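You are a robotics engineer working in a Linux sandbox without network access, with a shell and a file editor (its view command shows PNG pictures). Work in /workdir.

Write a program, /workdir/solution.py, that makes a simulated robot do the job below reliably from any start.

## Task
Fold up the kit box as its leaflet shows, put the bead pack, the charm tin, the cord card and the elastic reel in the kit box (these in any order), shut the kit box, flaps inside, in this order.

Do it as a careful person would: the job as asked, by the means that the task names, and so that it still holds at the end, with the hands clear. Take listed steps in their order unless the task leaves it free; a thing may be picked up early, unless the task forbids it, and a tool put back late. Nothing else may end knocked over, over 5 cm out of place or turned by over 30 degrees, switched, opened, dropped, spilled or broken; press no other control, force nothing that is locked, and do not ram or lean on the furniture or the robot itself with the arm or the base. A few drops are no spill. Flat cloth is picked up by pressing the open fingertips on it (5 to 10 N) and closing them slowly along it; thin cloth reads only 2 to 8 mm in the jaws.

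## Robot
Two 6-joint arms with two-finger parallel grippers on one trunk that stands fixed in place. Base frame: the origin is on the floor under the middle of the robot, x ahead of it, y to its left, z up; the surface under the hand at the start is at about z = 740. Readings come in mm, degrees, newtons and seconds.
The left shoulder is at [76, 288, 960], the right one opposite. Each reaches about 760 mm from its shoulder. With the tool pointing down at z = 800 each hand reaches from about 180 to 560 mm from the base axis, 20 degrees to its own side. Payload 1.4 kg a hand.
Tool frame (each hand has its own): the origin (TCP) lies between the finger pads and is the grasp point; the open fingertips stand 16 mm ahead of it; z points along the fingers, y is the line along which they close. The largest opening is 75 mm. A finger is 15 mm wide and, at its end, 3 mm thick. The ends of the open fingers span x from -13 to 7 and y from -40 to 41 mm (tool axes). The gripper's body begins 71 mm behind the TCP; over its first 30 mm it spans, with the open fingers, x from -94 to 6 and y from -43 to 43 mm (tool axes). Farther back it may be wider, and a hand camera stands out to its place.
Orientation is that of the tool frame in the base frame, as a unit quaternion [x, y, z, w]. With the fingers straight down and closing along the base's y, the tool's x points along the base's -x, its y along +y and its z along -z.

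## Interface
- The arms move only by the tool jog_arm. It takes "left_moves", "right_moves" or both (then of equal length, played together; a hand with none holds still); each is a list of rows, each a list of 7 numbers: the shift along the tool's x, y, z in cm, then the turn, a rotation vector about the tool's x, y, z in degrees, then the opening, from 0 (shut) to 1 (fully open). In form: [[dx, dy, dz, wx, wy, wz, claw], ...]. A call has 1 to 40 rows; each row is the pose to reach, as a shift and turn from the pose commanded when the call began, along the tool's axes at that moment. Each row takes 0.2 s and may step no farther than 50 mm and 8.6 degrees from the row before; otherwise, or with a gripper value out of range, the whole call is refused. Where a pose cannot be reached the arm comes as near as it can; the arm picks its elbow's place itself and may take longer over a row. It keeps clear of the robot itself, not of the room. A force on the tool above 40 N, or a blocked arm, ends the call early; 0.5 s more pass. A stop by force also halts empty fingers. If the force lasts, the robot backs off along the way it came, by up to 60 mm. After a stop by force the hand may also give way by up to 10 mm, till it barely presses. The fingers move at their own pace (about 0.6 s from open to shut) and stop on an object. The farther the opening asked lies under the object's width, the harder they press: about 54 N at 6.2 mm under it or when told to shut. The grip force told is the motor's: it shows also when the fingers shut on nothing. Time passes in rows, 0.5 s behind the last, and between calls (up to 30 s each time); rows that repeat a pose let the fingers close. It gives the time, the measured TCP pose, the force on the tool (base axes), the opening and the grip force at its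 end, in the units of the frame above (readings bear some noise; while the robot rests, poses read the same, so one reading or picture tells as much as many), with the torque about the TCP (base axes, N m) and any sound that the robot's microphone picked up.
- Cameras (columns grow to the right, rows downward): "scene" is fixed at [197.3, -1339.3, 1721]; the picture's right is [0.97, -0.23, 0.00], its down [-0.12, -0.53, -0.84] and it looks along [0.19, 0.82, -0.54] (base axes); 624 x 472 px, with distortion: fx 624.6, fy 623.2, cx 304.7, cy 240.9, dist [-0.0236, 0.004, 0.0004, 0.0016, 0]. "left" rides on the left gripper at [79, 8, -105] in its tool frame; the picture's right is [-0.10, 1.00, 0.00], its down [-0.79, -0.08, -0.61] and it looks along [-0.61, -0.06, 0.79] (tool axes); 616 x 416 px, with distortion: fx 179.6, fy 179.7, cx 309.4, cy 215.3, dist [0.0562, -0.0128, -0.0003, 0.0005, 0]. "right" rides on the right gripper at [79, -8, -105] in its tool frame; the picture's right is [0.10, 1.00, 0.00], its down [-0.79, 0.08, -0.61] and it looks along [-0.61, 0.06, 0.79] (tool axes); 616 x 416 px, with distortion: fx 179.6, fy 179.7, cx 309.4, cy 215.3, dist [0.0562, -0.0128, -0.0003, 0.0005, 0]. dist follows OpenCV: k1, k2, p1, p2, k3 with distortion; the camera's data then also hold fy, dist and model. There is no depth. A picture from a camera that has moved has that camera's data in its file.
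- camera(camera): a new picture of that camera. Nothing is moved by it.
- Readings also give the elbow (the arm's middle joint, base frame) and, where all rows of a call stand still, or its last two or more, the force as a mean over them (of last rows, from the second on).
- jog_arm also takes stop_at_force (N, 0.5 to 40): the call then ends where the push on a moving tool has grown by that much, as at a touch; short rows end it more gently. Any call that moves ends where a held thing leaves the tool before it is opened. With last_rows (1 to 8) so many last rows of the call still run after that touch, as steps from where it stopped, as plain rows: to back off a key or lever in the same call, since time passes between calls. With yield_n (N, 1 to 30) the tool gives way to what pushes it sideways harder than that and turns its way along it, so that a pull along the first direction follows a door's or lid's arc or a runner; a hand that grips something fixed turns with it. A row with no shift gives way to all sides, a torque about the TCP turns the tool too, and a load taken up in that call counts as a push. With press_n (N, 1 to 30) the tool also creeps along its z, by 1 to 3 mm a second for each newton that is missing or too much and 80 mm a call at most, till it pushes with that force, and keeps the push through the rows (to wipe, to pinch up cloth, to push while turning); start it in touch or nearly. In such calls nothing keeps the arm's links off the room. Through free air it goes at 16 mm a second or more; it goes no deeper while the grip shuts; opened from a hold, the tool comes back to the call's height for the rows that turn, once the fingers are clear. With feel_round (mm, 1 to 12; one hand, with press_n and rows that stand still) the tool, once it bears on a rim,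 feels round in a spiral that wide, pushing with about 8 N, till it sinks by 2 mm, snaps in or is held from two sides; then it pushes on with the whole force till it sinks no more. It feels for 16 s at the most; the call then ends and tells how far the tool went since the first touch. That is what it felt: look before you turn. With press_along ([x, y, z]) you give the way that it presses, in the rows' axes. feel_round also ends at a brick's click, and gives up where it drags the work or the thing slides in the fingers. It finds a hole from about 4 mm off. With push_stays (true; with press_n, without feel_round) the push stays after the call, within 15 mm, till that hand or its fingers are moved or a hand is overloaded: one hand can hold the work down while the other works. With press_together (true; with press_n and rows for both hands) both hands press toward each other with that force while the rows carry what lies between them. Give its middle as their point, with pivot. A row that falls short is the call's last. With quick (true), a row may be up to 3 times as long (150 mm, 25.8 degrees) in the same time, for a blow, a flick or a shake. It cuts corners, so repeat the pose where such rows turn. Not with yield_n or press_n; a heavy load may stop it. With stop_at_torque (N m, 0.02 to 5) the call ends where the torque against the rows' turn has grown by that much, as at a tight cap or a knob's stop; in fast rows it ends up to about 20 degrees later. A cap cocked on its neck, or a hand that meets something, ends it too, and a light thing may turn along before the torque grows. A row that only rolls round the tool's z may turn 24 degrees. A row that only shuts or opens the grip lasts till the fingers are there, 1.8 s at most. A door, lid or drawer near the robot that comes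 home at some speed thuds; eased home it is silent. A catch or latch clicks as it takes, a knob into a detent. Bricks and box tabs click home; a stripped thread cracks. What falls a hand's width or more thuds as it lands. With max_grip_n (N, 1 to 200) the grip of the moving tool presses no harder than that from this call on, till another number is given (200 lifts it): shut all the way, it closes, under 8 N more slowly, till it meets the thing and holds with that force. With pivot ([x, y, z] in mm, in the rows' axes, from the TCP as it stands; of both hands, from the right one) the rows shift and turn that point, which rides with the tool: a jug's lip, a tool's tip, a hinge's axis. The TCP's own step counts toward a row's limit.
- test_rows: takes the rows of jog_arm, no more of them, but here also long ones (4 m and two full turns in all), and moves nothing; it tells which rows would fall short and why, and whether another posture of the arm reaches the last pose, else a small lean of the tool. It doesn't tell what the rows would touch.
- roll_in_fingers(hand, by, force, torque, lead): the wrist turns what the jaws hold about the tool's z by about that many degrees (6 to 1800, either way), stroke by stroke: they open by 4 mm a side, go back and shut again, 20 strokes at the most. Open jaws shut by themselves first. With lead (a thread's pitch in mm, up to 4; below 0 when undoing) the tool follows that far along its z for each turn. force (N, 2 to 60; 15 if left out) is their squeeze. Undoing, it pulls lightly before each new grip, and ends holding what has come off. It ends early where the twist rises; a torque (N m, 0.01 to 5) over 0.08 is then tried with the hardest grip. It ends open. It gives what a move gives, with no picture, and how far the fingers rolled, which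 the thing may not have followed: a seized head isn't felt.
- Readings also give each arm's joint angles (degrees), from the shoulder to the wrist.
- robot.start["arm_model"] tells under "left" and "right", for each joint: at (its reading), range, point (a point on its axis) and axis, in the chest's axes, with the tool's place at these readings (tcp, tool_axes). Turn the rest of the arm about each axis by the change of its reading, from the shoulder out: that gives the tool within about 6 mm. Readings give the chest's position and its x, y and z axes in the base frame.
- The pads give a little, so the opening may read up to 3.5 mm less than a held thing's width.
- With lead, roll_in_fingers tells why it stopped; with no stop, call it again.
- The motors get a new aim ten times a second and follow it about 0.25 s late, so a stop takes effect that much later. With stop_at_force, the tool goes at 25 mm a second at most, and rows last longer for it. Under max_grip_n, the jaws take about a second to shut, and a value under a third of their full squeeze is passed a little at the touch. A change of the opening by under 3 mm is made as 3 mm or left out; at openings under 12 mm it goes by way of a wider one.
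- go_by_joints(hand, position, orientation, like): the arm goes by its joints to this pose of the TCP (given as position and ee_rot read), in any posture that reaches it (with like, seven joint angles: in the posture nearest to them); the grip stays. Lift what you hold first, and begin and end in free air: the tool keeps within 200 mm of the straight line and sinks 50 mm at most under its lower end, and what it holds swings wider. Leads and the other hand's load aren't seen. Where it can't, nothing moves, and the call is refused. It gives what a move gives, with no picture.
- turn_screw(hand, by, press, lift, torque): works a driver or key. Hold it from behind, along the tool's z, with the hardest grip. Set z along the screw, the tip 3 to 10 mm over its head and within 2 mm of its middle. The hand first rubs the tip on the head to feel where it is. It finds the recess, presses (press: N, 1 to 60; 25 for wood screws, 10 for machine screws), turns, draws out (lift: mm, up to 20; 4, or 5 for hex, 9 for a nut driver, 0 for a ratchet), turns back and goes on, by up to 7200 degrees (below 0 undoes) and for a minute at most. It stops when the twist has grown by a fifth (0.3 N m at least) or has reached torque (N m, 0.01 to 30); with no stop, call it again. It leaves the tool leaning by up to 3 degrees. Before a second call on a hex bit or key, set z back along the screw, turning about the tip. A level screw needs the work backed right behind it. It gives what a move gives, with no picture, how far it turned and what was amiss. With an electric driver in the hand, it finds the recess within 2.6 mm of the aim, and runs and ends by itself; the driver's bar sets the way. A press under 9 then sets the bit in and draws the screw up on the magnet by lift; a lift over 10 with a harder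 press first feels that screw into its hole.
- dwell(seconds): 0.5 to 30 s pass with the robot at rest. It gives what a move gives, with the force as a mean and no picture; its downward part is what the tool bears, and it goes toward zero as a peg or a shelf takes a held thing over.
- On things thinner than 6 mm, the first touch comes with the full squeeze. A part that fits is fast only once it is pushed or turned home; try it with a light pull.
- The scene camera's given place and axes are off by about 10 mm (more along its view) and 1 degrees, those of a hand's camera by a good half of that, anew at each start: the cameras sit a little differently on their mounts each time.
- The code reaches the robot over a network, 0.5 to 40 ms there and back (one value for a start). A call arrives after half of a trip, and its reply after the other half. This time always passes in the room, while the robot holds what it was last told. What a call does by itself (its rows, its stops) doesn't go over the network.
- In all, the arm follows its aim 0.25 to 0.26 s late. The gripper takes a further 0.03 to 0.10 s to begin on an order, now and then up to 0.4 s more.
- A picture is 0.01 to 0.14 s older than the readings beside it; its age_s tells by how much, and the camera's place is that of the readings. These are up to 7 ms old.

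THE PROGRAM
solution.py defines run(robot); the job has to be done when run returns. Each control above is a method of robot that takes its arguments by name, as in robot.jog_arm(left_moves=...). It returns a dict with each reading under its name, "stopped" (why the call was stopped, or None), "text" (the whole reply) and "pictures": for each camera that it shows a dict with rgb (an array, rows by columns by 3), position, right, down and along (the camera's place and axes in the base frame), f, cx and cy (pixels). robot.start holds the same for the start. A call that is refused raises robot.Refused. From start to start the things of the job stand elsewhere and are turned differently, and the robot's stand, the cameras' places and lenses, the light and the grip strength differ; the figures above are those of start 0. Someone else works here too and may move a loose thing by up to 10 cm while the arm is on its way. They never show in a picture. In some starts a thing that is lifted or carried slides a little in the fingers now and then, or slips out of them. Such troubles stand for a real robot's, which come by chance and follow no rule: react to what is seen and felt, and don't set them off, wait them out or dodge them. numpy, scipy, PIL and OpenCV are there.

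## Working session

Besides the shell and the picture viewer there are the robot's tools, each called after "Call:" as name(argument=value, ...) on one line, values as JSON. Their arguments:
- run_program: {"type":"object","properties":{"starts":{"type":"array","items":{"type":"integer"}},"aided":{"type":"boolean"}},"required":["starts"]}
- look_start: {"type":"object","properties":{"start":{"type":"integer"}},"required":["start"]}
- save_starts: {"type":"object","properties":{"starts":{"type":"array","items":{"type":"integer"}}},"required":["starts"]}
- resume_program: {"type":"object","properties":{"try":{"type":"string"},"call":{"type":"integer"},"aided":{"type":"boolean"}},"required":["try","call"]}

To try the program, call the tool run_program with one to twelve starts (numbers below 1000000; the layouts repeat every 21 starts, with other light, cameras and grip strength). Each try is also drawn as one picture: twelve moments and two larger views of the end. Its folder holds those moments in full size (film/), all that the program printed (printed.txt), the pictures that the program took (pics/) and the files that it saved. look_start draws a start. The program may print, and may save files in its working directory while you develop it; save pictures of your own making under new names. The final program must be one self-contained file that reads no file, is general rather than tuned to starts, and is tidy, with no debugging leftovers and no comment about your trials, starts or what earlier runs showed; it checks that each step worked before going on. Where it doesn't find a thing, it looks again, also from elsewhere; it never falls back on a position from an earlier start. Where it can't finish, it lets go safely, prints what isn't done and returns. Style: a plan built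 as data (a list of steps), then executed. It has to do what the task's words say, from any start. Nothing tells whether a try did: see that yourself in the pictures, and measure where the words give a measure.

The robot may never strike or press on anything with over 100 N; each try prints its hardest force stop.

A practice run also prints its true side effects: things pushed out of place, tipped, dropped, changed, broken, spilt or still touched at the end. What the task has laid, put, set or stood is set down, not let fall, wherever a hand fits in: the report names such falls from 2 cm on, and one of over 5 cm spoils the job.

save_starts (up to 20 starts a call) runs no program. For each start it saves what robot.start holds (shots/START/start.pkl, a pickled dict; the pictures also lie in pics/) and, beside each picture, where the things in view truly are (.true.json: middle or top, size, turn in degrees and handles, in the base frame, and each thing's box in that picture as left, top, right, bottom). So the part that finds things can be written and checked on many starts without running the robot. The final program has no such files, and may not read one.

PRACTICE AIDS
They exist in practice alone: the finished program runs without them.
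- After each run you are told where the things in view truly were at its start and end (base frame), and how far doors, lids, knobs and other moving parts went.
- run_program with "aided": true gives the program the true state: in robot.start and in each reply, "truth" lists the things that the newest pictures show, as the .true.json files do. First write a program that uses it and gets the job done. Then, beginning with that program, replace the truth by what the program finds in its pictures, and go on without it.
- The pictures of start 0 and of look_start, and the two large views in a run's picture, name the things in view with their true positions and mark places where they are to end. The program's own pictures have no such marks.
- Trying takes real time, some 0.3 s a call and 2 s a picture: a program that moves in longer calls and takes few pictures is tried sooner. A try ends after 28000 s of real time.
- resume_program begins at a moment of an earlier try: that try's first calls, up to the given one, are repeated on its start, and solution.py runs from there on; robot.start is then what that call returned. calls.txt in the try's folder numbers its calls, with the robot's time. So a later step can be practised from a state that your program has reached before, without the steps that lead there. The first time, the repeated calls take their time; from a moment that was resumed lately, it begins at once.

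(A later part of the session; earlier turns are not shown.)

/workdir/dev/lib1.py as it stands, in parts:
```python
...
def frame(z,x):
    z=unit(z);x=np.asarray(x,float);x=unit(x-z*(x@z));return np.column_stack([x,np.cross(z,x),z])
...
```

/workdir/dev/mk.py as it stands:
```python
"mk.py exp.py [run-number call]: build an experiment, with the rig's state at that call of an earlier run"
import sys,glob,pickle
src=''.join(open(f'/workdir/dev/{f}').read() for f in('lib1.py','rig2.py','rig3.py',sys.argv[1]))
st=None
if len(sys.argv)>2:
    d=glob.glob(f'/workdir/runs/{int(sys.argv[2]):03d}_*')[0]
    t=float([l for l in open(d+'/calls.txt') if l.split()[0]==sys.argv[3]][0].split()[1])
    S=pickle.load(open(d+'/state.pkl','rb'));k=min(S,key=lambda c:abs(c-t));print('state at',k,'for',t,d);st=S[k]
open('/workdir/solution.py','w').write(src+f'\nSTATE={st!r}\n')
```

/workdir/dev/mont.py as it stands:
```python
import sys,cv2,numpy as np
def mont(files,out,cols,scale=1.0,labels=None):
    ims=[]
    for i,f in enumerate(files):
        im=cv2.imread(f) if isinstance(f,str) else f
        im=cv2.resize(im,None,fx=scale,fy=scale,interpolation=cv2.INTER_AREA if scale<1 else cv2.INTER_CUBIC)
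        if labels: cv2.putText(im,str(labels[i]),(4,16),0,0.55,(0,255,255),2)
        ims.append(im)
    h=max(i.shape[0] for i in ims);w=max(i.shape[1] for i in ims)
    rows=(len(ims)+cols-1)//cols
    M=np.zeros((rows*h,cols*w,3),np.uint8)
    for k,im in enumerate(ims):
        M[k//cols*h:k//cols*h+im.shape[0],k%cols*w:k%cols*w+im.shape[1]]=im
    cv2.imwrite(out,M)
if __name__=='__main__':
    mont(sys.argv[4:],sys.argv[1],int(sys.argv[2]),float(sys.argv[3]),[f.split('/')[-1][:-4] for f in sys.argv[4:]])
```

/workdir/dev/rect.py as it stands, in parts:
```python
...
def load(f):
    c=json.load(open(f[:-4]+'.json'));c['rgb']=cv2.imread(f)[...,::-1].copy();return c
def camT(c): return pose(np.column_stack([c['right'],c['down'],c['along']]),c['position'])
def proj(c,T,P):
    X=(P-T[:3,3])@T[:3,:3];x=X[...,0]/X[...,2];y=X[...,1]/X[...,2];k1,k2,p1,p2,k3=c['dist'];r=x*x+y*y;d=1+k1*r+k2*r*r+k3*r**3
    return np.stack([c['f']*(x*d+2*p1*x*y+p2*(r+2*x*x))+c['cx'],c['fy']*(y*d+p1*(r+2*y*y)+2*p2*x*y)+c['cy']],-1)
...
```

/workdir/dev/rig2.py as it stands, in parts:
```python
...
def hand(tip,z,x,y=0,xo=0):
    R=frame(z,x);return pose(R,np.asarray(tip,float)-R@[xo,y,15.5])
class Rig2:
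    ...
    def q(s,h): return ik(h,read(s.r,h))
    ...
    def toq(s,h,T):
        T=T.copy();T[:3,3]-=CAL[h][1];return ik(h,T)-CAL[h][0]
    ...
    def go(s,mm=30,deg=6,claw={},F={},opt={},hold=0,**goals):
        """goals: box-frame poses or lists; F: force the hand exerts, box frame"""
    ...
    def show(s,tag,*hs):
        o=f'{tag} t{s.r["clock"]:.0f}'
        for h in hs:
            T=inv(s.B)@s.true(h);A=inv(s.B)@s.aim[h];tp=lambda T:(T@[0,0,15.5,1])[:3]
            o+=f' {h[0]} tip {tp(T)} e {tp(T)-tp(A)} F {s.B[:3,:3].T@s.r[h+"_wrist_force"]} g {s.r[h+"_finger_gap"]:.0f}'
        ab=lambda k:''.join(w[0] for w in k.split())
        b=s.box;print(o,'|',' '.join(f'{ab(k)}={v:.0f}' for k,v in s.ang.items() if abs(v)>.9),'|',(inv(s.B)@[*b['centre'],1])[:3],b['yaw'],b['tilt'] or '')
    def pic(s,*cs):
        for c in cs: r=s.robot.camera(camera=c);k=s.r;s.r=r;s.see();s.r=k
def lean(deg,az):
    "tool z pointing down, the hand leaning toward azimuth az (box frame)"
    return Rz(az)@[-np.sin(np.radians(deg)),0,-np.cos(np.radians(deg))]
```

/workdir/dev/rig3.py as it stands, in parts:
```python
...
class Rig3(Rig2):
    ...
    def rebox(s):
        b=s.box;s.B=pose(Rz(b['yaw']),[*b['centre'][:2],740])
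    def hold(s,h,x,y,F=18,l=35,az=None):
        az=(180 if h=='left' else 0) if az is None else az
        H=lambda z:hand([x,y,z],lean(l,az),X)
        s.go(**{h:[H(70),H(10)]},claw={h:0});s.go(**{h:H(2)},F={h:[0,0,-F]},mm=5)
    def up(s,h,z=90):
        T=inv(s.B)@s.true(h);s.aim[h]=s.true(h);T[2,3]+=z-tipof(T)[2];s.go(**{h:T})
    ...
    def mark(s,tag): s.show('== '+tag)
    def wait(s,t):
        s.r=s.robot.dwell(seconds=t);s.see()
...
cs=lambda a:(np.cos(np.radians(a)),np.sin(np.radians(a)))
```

View /workdir/runs/022_start19/film.png

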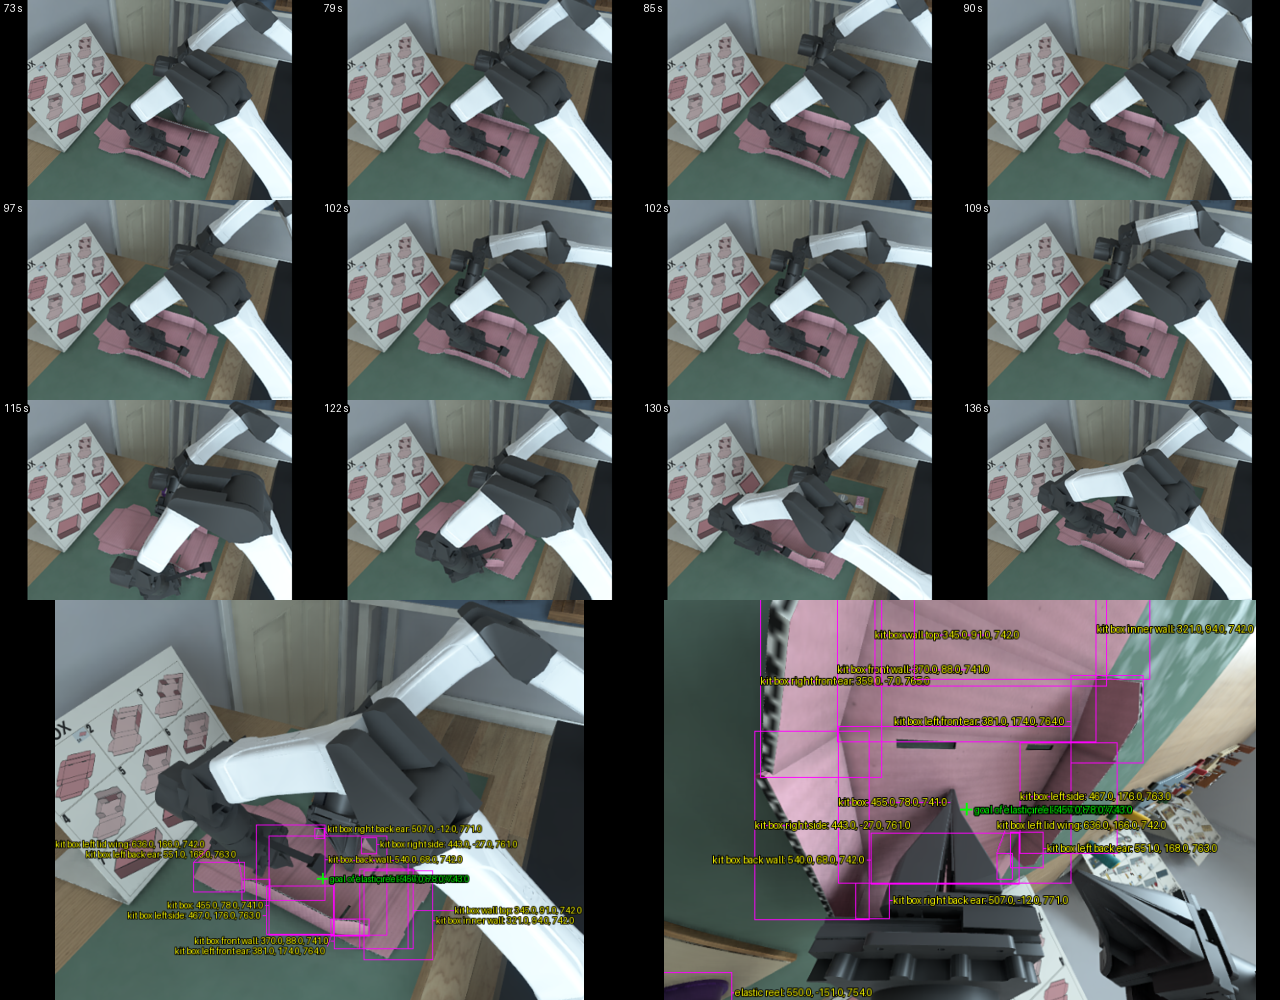

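View /workdir/dev/template.png

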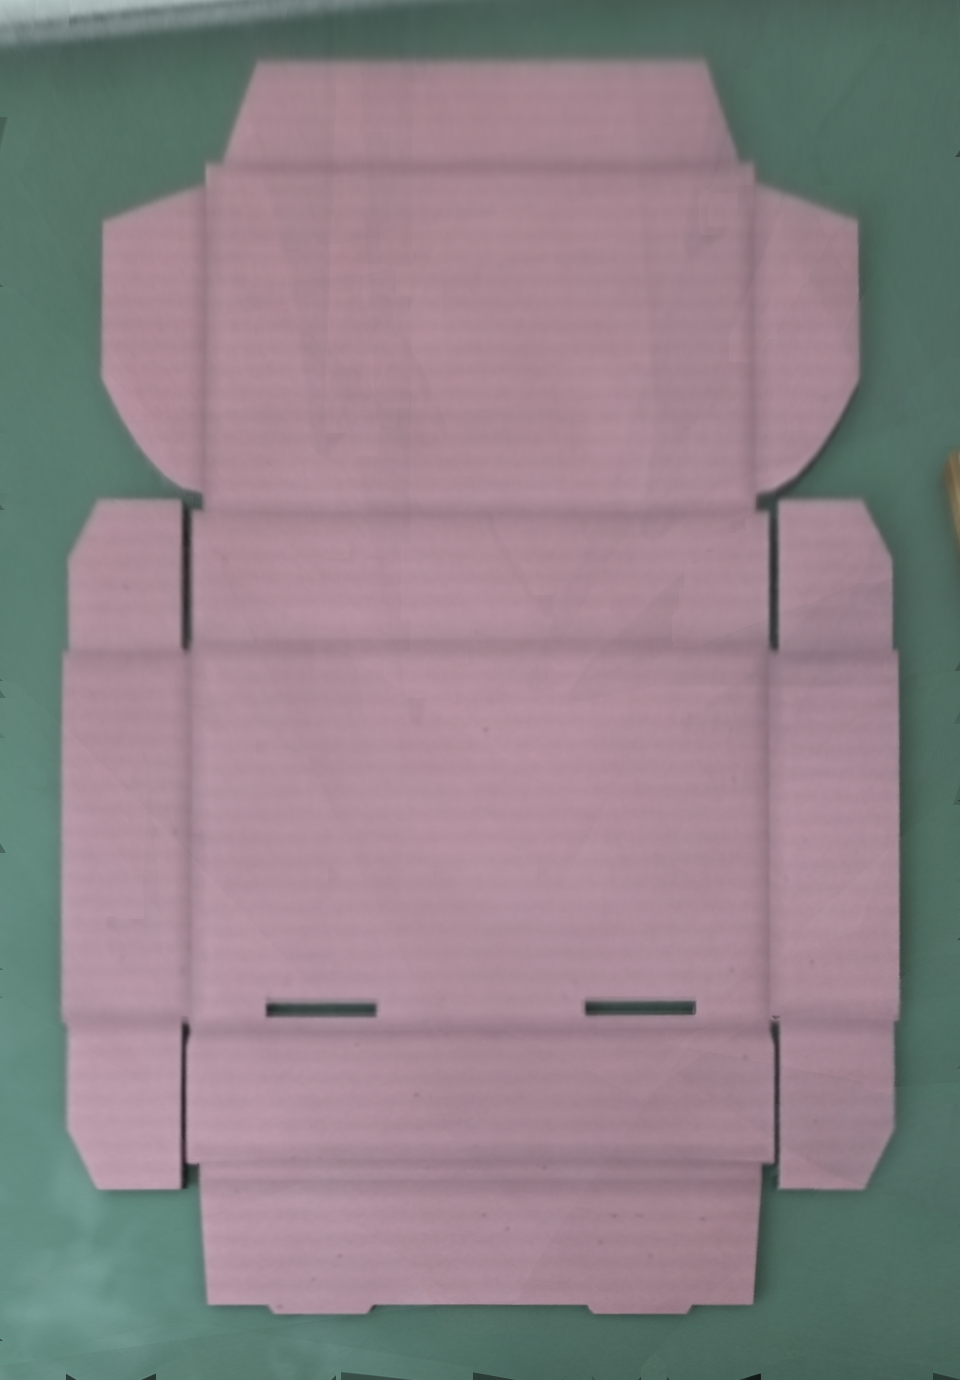

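```bash
cd /workdir; python3 dev/mont.py v/a.png 2 1.3 runs/022_start19/pics/*.png; ls v
```

```text
a.png
b.png
```

View /workdir/v/a.png

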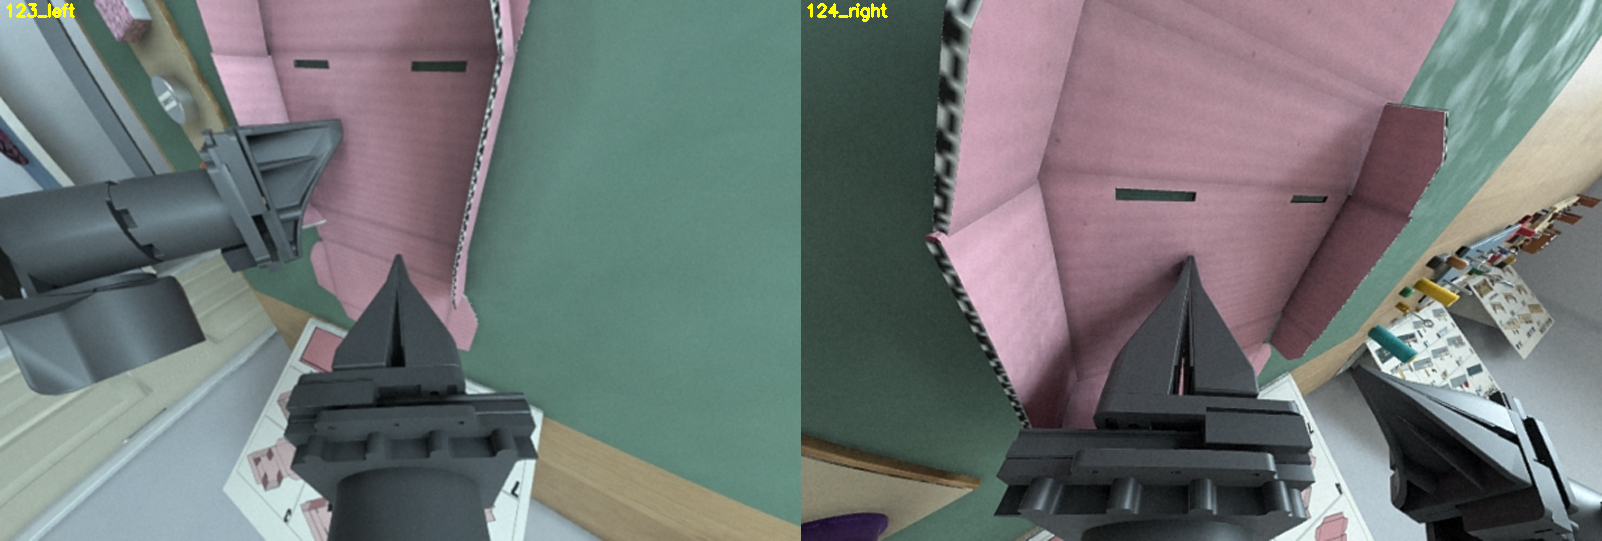

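```bash
cd /workdir
cat > dev/e19.py <<'E'
def run(robot):
    g=Rig3(robot)
    g.up('left',30);g.hold('left',-50,-10,14,l=25)
    for h,o,s in[('right','left',1),('left','right',-1)]:
        if s<0: g.hold(o,50,-10,14,l=25)
        g.pic(o);g.rebox()
        def P(a,dz=0,r=42,z=27,side=84,e=-1):
            c,n=cs(side);d=np.array([-s*cs(a)[1],e*cs(a)[0],0]);O=np.array([s*(96.5+35*c),e*61,z+dz])
            for b in range(int(a),200,2):
                x=-np.array([-s*cs(b)[1],e*cs(b)[0],0]);T=hand(O+r*d,[0,0,-1],x)
                if abs(g.toq(h,g.B@T)[5])<115: return T
        g.go(**{h:P(-5,60)},claw={h:.55});g.go(**{h:P(-5)});g.show('over',h);print(g.q(h))
        g.go(**{h:P(10)},claw={h:.3});g.go(**{h:P(30)},claw={h:.07},hold=3);g.show('fork',h)
        for a in(60,90,120,150,165,175):
            g.go(**{h:[P(b) for b in np.linspace(a-15,a,3)]},mm=10,deg=8);g.show(f'ear{a}',h)
        g.pic(h)
        g.go(**{h:[P(b) for b in(160,140,120,100,90)]},deg=8);g.show('back',h);g.go(**{h:P(90,50)});g.mark('front ear')
        R=frame(lean(25,0 if s>0 else 180),X);e=1
        c,n=cs(g.ang[h+' side']);u=np.array([0,e,0]);w=np.array([-s,0,0])
        def P(a,r=40,dz=0):
            z=np.interp(a,[25,90],[13,30]);O=np.array([s*(96.5+z*c),e*61,z+dz])
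            return hand(O+r*(u*cs(a)[0]+w*cs(a)[1]),R[:,2],R[:,0])
        g.go(**{h:[P(-45,45,60),P(-45,45)]})
        for a0,a in((-20,25),(25,50),(50,80),(80,120),(120,150),(150,162)):
            g.go(**{h:[P(b) for b in np.linspace(a0,a,5)[1:]]},mm=10,F={h:1.2*(w*cs(a)[0]-u*cs(a)[1])});g.show(f'ear{a}',h)
        g.go(**{h:[P(140),P(115),P(90),P(70),P(70,40,50)]},mm=15);g.mark('ear')
        if s>0: g.up(o,80)
    g.wait(10);g.mark('end')
    g.pic('left','right')
E
python3 dev/mk.py e19.py 21 66
```

```text
state at 84.8 for 84.8 /workdir/runs/021_start19
```

Call:
resume_program(try="021_start19", call=66, aided=true)

```text
start 19: the program crashed; ended at 115 s after 18 calls; force stops 0; side effects: none; picture: runs/023_start19/film.png
truly, at the start (base frame, mm): kit box middle [462.0, 67.0, 741.0], turned -93.0 degrees; bead pack middle [333.0, -183.0, 754.0], turned -81.0 degrees; kit box inside top [464.0, 67.0, 743.0], turned -93.0 degrees; charm tin middle [402.0, -173.0, 754.0], turned -81.0 degrees; cord card middle [476.0, -162.0, 754.0], turned -81.0 degrees; elastic reel middle [550.0, -151.0, 754.0], turned -81.0 degrees; beige goods board middle [442.0, -167.0, 743.0], turned -81.0 degrees; kit box inner wall middle [327.0, 74.0, 741.0], turned to 0.0 degrees (shut 90.0, open 0.0); kit box wall top middle [351.0, 73.0, 741.0], turned to -0.0 degrees (shut 90.0, open 0.0); kit box front wall middle [376.0, 72.0, 741.0], turned to -0.0 degrees (shut 90.0, open 0.0); kit box right front ear middle [367.0, -46.0, 741.0], turned to -0.0 degrees (shut 90.0, open 0.0); kit box left front ear middle [381.0, 190.0, 741.0], turned to -0.0 degrees (shut 90.0, open 0.0); kit box right side middle [455.0, -51.0, 741.0], turned to 0.0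 degrees (shut 90.0, open 0.0); kit box left side middle [469.0, 185.0, 741.0], turned to 0.0 degrees (shut 90.0, open 0.0); kit box right back ear middle [540.0, -56.0, 741.0], turned to 0.0 degrees (shut 90.0, open 0.0); kit box back wall middle [548.0, 62.0, 741.0], turned to -0.0 degrees (shut 90.0, open 0.0)
truly, at the end (base frame, mm): kit box middle [438.0, 82.0, 742.0], turned -91.0 degrees; bead pack middle [333.0, -183.0, 754.0], turned -81.0 degrees; kit box inside top [439.0, 82.0, 743.0], turned -91.0 degrees; charm tin middle [402.0, -173.0, 754.0], turned -81.0 degrees; cord card middle [476.0, -162.0, 754.0], turned -81.0 degrees; elastic reel middle [550.0, -151.0, 754.0], turned -81.0 degrees; kit box right back ear middle [521.0, -29.0, 759.0], turned to -9.3 degrees (shut 90.0, open 0.0); kit box left side middle [439.0, 183.0, 763.0], turned to 78.0 degrees (shut 90.0, open 0.0); kit box right lid wing middle [606.0, -28.0, 742.0], turned to 1.4 degrees (shut 90.0, open 0.0); kit box left front ear middle [351.0, 188.0, 762.0], turned to -8.7 degrees (shut 90.0, open 0.0); kit box front wall middle [352.0, 83.0, 742.0], turned to 0.4 degrees (shut 90.0, open 0.0); kit box right side middle [437.0, -24.0, 761.0], turned to 63.4 degrees (shut 90.0, open 0.0); kit box left back ear middle [523.0, 185.0, 762.0], turned to -8.6 degrees (shut 90.0, open 0.0); kit box back wall middle [523.0, 81.0, 742.0], turned to -0.0 degrees (shut 90.0, open 0.0); kit box wall top middle [327.0, 83.0, 742.0], turned to -0.0 degrees (shut 90.0, open 0.0); kit box inner wall middle [303.0, 83.0, 742.0], turned to -0.0 degrees (shut 90.0, open 0.0)
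truly, parts that move: kit box inner wall turns from 90 (shut) to 0 (open) degrees: 0 at the start, 0 to 0 on the way, -0 at the end; kit box wall top turns from 90 (shut) to 0 (open) degrees: -0 at the start, -0 to -0 on the way, -0 at the end; kit box front wall turns from 90 (shut) to 0 (open) degrees: -0 at the start, -0 to 0.6 on the way, 0.4 at the end; kit box right front ear turns from 90 (shut) to 0 (open) degrees: -0 at the start, -9.4 to 166 on the way, 90.9 at the end; kit box left front ear turns from 90 (shut) to 0 (open) degrees: -0 at the start, -8.7 to -0 on the way, -8.7 at the end; kit box right side turns from 90 (shut) to 0 (open) degrees: 0 at the start, 0 to 86.8 on the way, 63.4 at the end; kit box left side turns from 90 (shut) to 0 (open) degrees: 0 at the start, 0 to 78 on the way, 78 at the end; kit box right back ear turns from 90 (shut) to 0 (open) degrees: 0 at the start, -9.3 to 0 on the way, -9.3 at the end
over t96 r tip [ 104.7 -104.1   26.9] e [ 0.9 -1.2 -0.1] F [0.3 0.6 2.3] g 41 | rfe=-9 lfe=-9 rs=80 ls=78 rbe=-9 lbe=-9 | [0. 0. 1.] -89.0 
[  53.2   32.3  109.7   32.9   88.7 -114.4]
fork t98 r tip [ 80.8 -99.8  27.4] e [ 1.6 -2.4  0.4] F [ 3.9 -3.4  0.9] g 5 | rfe=24 lfe=-9 rs=84 ls=78 rbe=-9 lbe=-9 | [0. 0. 1.] -89.0 
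ear60 t99 r tip [ 63.6 -84.6  26.8] e [-0.2 -2.6 -0.2] F [ 6.6 -6.2  1.2] g 5 | rfe=53 lfe=-9 rs=87 ls=78 rbe=-9 lbe=-9 | [0. 0. 1.] -89.0 
ear90 t101 r tip [ 58.2 -62.   27.2] e [ 0.  -1.   0.2] F [ 7.3 -6.6  0.3] g 5 | rfe=85 lfe=-9 rs=85 ls=78 rbe=-9 lbe=-9 | [0. 0. 1.] -89.0 
ear120 t102 r tip [ 62.8 -40.4  26.9] e [-1.  -0.4 -0.1] F [ 8.6 -9.   0.8] g 5 | rfe=115 lfe=-9 rs=84 ls=78 rbe=-9 lbe=-9 | [0. 0. 1.] -89.0 
ear150 t103 r tip [ 77.3 -22.   25.9] e [-1.8  2.6 -1.1] F [-6.8  7.9 -0.5] g 5 | rfe=147 lfe=-9 rs=84 ls=78 rbe=-9 lbe=-9 | [0. 0. 1.] -89.0 
ear165 t104 r tip [ 88.4 -17.5  24.8] e [-0.9  2.9 -2.2] F [-5.1  8.  -2. ] g 5 | rfe=164 lfe=-9 rs=84 ls=78 rbe=-9 lbe=-9 | [0. 0. 1.] -89.0 
ear175 t106 r tip [ 91.2 -17.1  24. ] e [-5.3  2.1 -3. ] F [-5.1  3.1  0. ] g 6 | rfe=166 lfe=-9 rs=84 ls=78 rbe=-9 lbe=-9 | [0. 0. 2.] -89.0 
  !! ['stopped in row 4 (right hand): the held thing left the tool; the commanded pose is now the measured one']
back t108 r tip [ 83.1 -20.   25.6] e [0. 0. 0.] F [-1.3  1.3  0.7] g 5 | rfe=158 lfe=-9 rs=84 ls=78 rbe=-9 lbe=-9 | [0. 0. 2.] -89.0 
== front ear t110 | rfe=91 lfe=-9 rs=63 ls=78 rbe=-9 lbe=-9 | [ 1. -2.  2.] -91.0 
Traceback (most recent call last):
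  File "solution.py", line 215, in run
    g.go(**{h:[P(b) for b in np.linspace(a0,a,5)[1:]]},mm=10,F={h:1.2*(w*cs(a)[0]-u*cs(a)[1])});g.show(f'ear{a}',h)
    ~~~~^^^^^^^^^^^^^^^^^^^^^^^^^^^^^^^^^^^^^^^^^^^^^^^^^^^^^^^^^^^^^^^^^^^^^^^^^^^^^^^^^^^^^^^
  File "solution.py", line 107, in go
    if sl.min()<0: raise Exception(f'unreachable {h} {q}')
                   ^^^^^^^^^^^^^^^^^^^^^^^^^^^^^^^^^^^^^^^
Exception: unreachable right [21.9 83.5 18.9 62.5 65.5 21.6]
```

```bash
cd /workdir
cat dev/lay.py; python3 dev/lay.py; ls v
```

```text
import json,glob,numpy as np,cv2
img=np.full((4*300,5*330,3),255,np.uint8)
def things(s):
    d={}
    for c in('scene','left','right'):
        j=json.load(open(f'/workdir/shots/{s}/pics/000_{c}.true.json'))
        for t in (j if isinstance(j,list) else j['things']): d[t['name']]=t
    return d
for s in range(20):
    d=things(s)
    o=np.array([(s%5)*330,(s//5)*300])
    px=lambda p:(o+[165+(60-p[1])*.36,295-(p[0]-50)*.36]).astype(int)
    def poly(c,yaw,pts,col):
        a=np.radians(yaw);R=np.array([[np.cos(a),-np.sin(a)],[np.sin(a),np.cos(a)]])
        cv2.polylines(img,[np.array([px(c[:2]+R@p) for p in np.array(pts,float)])],True,col,1)
    b=d['kit box'];c=np.array(b['centre'])
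    poly(c,b['yaw'],[(-91,-157),(91,-157),(96,-116),(139,-116),(139,113),(126,150),(126,206),(87,225),(74,260),(-74,260),(-87,225),(-126,206),(-126,150),(-139,113),(-139,-116),(-96,-116)],(200,0,200))
    poly(c,b['yaw'],[(-96,-64),(96,-64),(96,64),(-96,64)],(200,0,200))
    for n,t in d.items():
        if n.startswith('kit box') or 'centre' not in t: continue
        w,h=t['size'][0]/2,t['size'][1]/2
        poly(np.array(t['centre']),t['yaw'],[(-w,-h),(w,-h),(w,h),(-w,h)],(0,100,0))
    for y in(300,-300): cv2.circle(img,tuple(px([60,y])),3,(0,0,0),-1)
    for x in(300,600): cv2.line(img,tuple(px([x,450])),tuple(px([x,-350])),(220,220,220))
    cv2.line(img,tuple(px([100,0])),tuple(px([850,0])),(220,220,220))
    cv2.putText(img,f"{s} {c[:2]} {b['yaw']}",tuple(o+[5,15]),0,.45,(0,0,0))
cv2.imwrite('/workdir/v/a.png',img)
a.png
b.png
```

View /workdir/v/a.png

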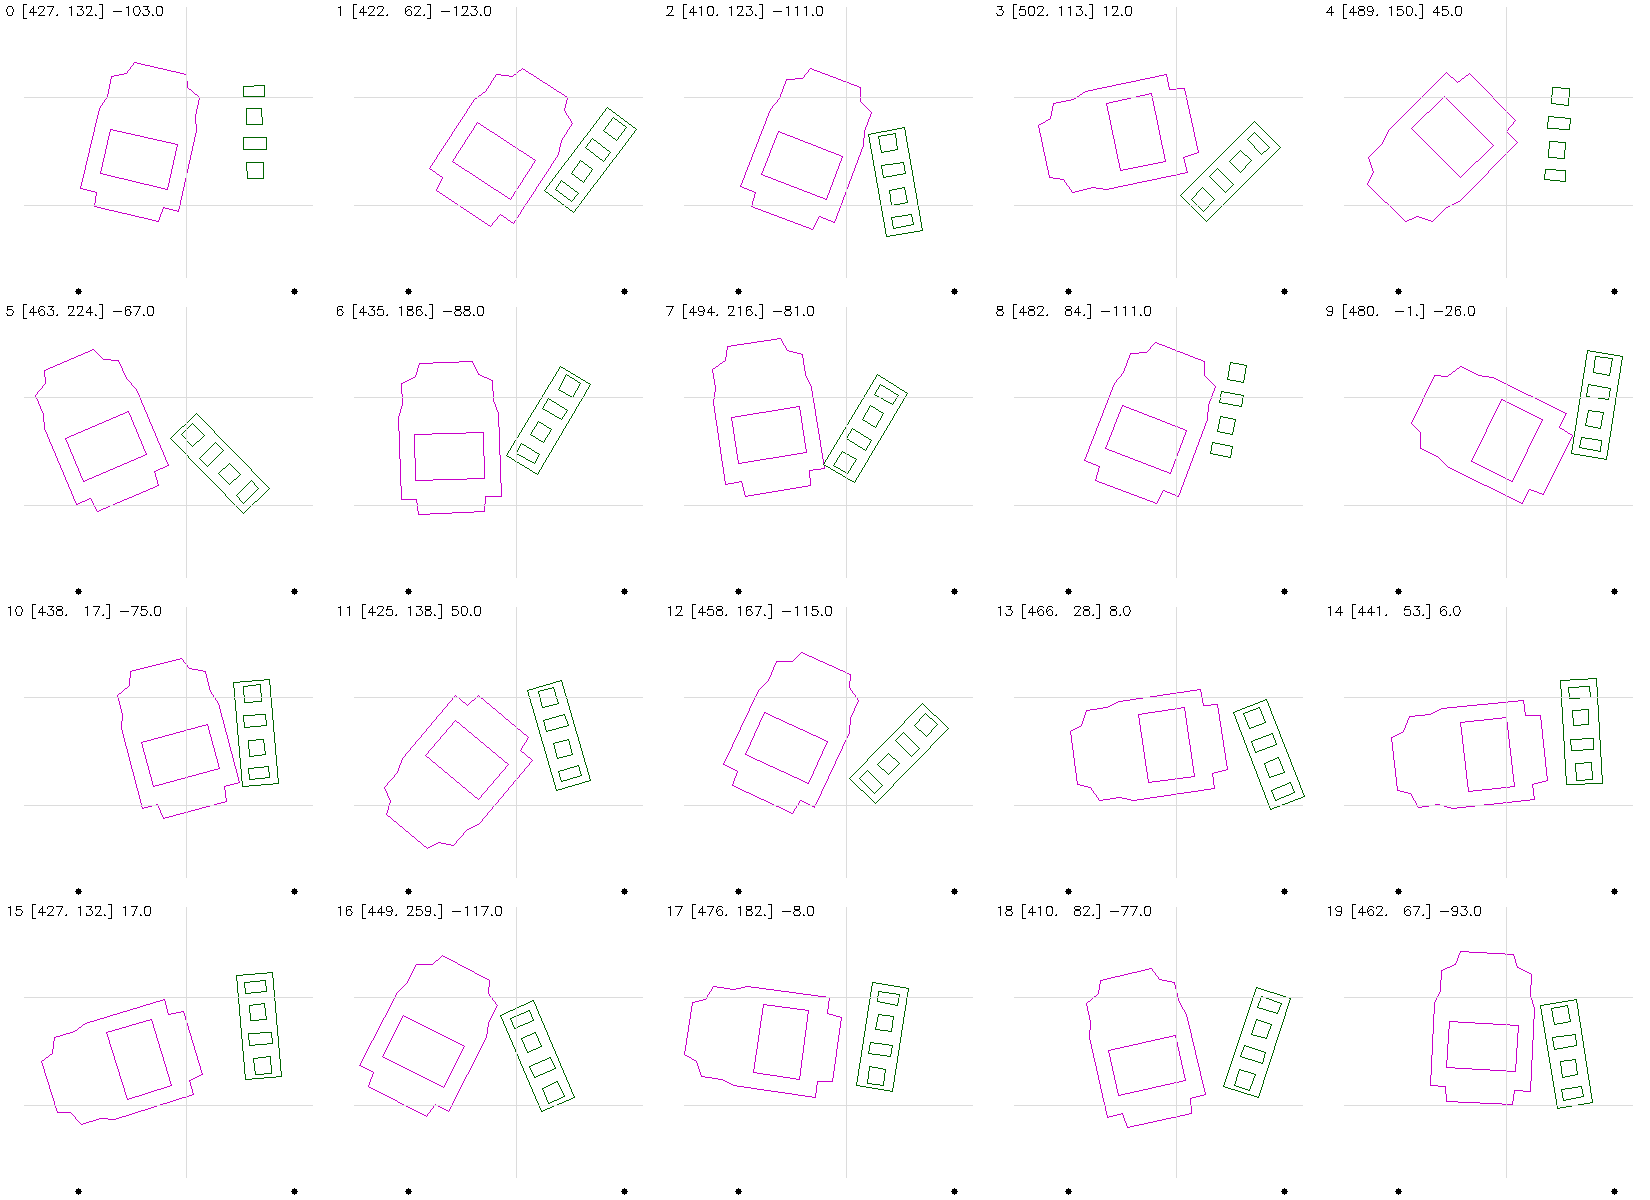

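```bash
cd /workdir; cat dev/rect.py; cat dev/flat.py; python3 - <<'E'
import pickle
s=pickle.load(open('/workdir/shots/5/start.pkl','rb'))
print(s.keys());print({k:(v if k!='rgb' else v.shape) for k,v in s['pictures']['scene'].items()})
E
```

```text
import sys,json;sys.path.insert(0,'dev')
from lib0 import *
from scipy.optimize import least_squares
def load(f):
    c=json.load(open(f[:-4]+'.json'));c['rgb']=cv2.imread(f)[...,::-1].copy();return c
def camT(c): return pose(np.column_stack([c['right'],c['down'],c['along']]),c['position'])
def proj(c,T,P):
    X=(P-T[:3,3])@T[:3,:3];x=X[...,0]/X[...,2];y=X[...,1]/X[...,2];k1,k2,p1,p2,k3=c['dist'];r=x*x+y*y;d=1+k1*r+k2*r*r+k3*r**3
    return np.stack([c['f']*(x*d+2*p1*x*y+p2*(r+2*x*x))+c['cx'],c['fy']*(y*d+p1*(r+2*y*y)+2*p2*x*y)+c['cy']],-1)
def rect(c,T,s=3,z=2):
    X,Y=np.meshgrid(np.arange(-160,160,1/s),np.arange(280,-180,-1/s));uv=proj(c,T,np.stack([X,Y,0*X+z],-1)).astype('f4')
    return cv2.remap(c['rgb'],uv[...,0],uv[...,1],cv2.INTER_CUBIC)
if __name__=='__main__':
    B=pose(rv([0,0,1],-111),[410,123,740]);out=[]
    for f in ['runs/003_start2/pics/000_scene.png','runs/003_start2/pics/002_left.png']:
        c=load(f);im=rect(c,inv(B)@camT(c),2.5)
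        out.append(im[...,::-1])
    cv2.imwrite('v/a.png',np.hstack(out))
import sys,json;sys.path.insert(0,'dev')
from lib1 import *
from rect import load,camT,proj,rect
from scipy.optimize import least_squares
from scipy.ndimage import map_coordinates as mc
HALF=[[(0,260),(78,260),(88,225)],[(93,218),(125,206),(125,153),(112,130),(100,116)],[(99,110),(130,110),(138,95),(138,62)],[(139.5,60),(139.5,-60)],[(138,-62),(138,-99),(130,-116),(99,-116)],[(93,-117),(93,-155),(73,-155)],[(68,-158.5),(38,-158.5)],[(34,-155),(0,-155)]]
def samples(H,step=3):
    P=[];N=[];I=[];k=0
    for L in H:
        for a,b in zip(L,L[1:]):
            a=np.array(a,float);b=np.array(b,float);l=np.linalg.norm(b-a);d=(b-a)/l
            for t in np.arange(2.5,l-2,step):
                for s in(1,-1):
                    p=a+d*t;P.append([s*p[0],p[1],2]);N.append([-s*d[1],d[0],0]);I.append(k)
            k+=1
    return np.array(P),np.array(N),np.array(I)
def feat(rgb):
    f=cv2.GaussianBlur(rgb.astype('f4'),(0,0),0.7);return f
def find(c,T,P,N,R):
    f=c.setdefault('ff',feat(c['rgb']));uv=proj(c,T,P);tn=np.cross(N,[0,0,1]);t=proj(c,T,P+tn*.5)-uv;t/=np.linalg.norm(t,axis=1)[:,None];n=np.column_stack([t[:,1],-t[:,0]]);n*=np.sign(((proj(c,T,P+N*.5)-uv)*n).sum(1))[:,None]
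    s=np.arange(-R-3,R+3.01,.5);Q=uv[:,None]+n[:,None]*s[None,:,None]
    v=np.stack([mc(f[...,k],[Q[...,1],Q[...,0]],order=1,cval=np.nan) for k in range(3)],-1)
    rg=v[...,0]-v[...,1];ch=rg/(v.sum(-1)+20)
    g=v[:,4:-8,0]*0+ (v[:,5:-7,0]-v[:,7:-5,0])
    ok=(ch[:,:-12]>0.04)&(ch[:,12:]<-0.03)
    g=np.where(ok,np.nan_to_num(g),0);k=g.argmax(1);i=np.arange(len(k));good=(g[i,k]>8)&(k>0)&(k<g.shape[1]-1)&(((P-T[:3,3])@T[:3,2])>20)&(np.abs(((P-T[:3,3])@T[:3,:2])/((P-T[:3,3])@T[:3,2:3])).max(1)<1.9)
    k=np.clip(k,1,g.shape[1]-2);a,b,d=g[i,k-1],g[i,k],g[i,k+1];off=s[6:-6][k]+.5*np.clip(.5*(a-d)/(a-2*b+d-1e-9),-1,1)
    return uv+n*off[:,None],n,good
def fit(c,T,H=HALF,Rs=(25,15,8,4,3)):
    P,N,I=samples(H)
    for R in Rs:
        q,n,g=find(c,T,P,N,R)
        mk=lambda x:pose(Rot.from_rotvec(x[3:]/200).as_matrix()@T[:3,:3],T[:3,3]+x[:3])
        r=least_squares(lambda x:np.r_[((proj(c,mk(x),P[g])-q[g])*n[g]).sum(1),x*.01],np.zeros(6),loss='cauchy',f_scale=R/6);T=mk(r.x)
    return T,r.fun[:-6],g
if __name__=='__main__':
    L=pickle.load(open('runs/004_start19/cal.pkl','rb'));B=pose(Rz(-93),[462,67,740]);acc=0;W=0;out=[]
    for e in L:
        c=e['pic'];T0=inv(B)@camT(c);T,res,g=fit(c,T0);D=inv(T0)@T
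        print(e['h'],g.sum(),'%.2f'%np.median(abs(res)),(B@T)[:3,3]-camT(c)[:3,3],rotvec((B@T)[:3,:3]@camT(c)[:3,:3].T),ik(e['h'],read(e['r'],e['h']))-ik(e['h'],e['cmd']))
        e['T']=B@T;c.pop('ff')
        im=rect(c,T,3).astype('f4');X,Y=np.meshgrid(np.arange(-160,160,1/3),np.arange(280,-180,-1/3));Xc=(np.stack([X,Y,0*X],-1)-T[:3,3])@T[:3,:3]
        w=((im.max(-1)>75)&(np.abs(Xc[...,:2]/Xc[...,2:]).max(-1)<1.8)&(Xc[...,2]>0)).astype('u1');w=cv2.morphologyEx(w,cv2.MORPH_CLOSE,np.ones((17,17)));w=cv2.erode(w,np.ones((9,9)))/np.maximum(Xc[...,2],20)**6
        acc=acc+im*w[...,None];W=W+w
    pickle.dump(L,open('dev/cal19.pkl','wb'))
    im=(acc/(W[...,None]+1e-30)).astype('u1')[...,::-1].copy()
    for Lq in HALF:
        for s in(1,-1): cv2.polylines(im,[np.array([[(s*x+160)*3*16,(280-y)*3*16] for x,y in Lq],int)],False,(255,0,0),1,16,4)
    cv2.imwrite('v/a.png',im)
dict_keys(['stopped', 'text', 'clock', 'left_position', 'left_ee_rot', 'left_wrist_force', 'left_torque', 'left_finger_gap', 'left_grasp_force', 'left_joint angles', 'left_elbow', 'right_position', 'right_ee_rot', 'right_wrist_force', 'right_torque', 'right_finger_gap', 'right_grasp_force', 'right_joint angles', 'right_elbow', 'chest position', 'chest axes', 'pictures', 'arm_model'])
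{'position': array([ 148.2, 1079.3, 1619.8]), 'right': array([-0.9402, -0.3407,  0.    ]), 'down': array([-0.2102,  0.58  , -0.787 ]), 'along': array([ 0.2681, -0.7399, -0.6169]), 'f': 624.6, 'cx': 304.7, 'cy': 240.9, 'fy': 623.2, 'dist': array([-0.0236,  0.004 ,  0.0004,  0.0016,  0.    ]), 'model': 'radial', 'age_s': 0.031, 'rgb': (472, 624, 3)}
```

```bash
cd /workdir; cat > dev/top.py <<'E'
import sys;sys.path.insert(0,'dev')
from rect import *
out=[]
for s in range(20):
    c=load(f'shots/{s}/pics/000_scene.png');T=camT(c)
    Y,X=np.meshgrid(np.arange(700,-600,-3.6),np.arange(1000,100,-3.6));uv=proj(c,T,np.stack([X,Y,0*X+740],-1)).astype('f4')
    im=cv2.remap(c['rgb'],uv[...,0],uv[...,1],cv2.INTER_LINEAR)[...,::-1].copy()
    px=lambda x,y:(int((700-y)/3.6),int((1000-x)/3.6))
    for y in(-300,0,300): cv2.line(im,px(100,y),px(1000,y),(0,255,255),1)
    for x in(300,600): cv2.line(im,px(x,700),px(x,-600),(0,255,255),1)
    cv2.putText(im,str(s),(3,20),0,.7,(0,0,255),2);out.append(im)
cv2.imwrite('v/a.png',np.vstack([np.hstack(out[i:i+4]) for i in range(0,20,4)]))
E
python3 dev/top.py
```

```text
(no output)
```

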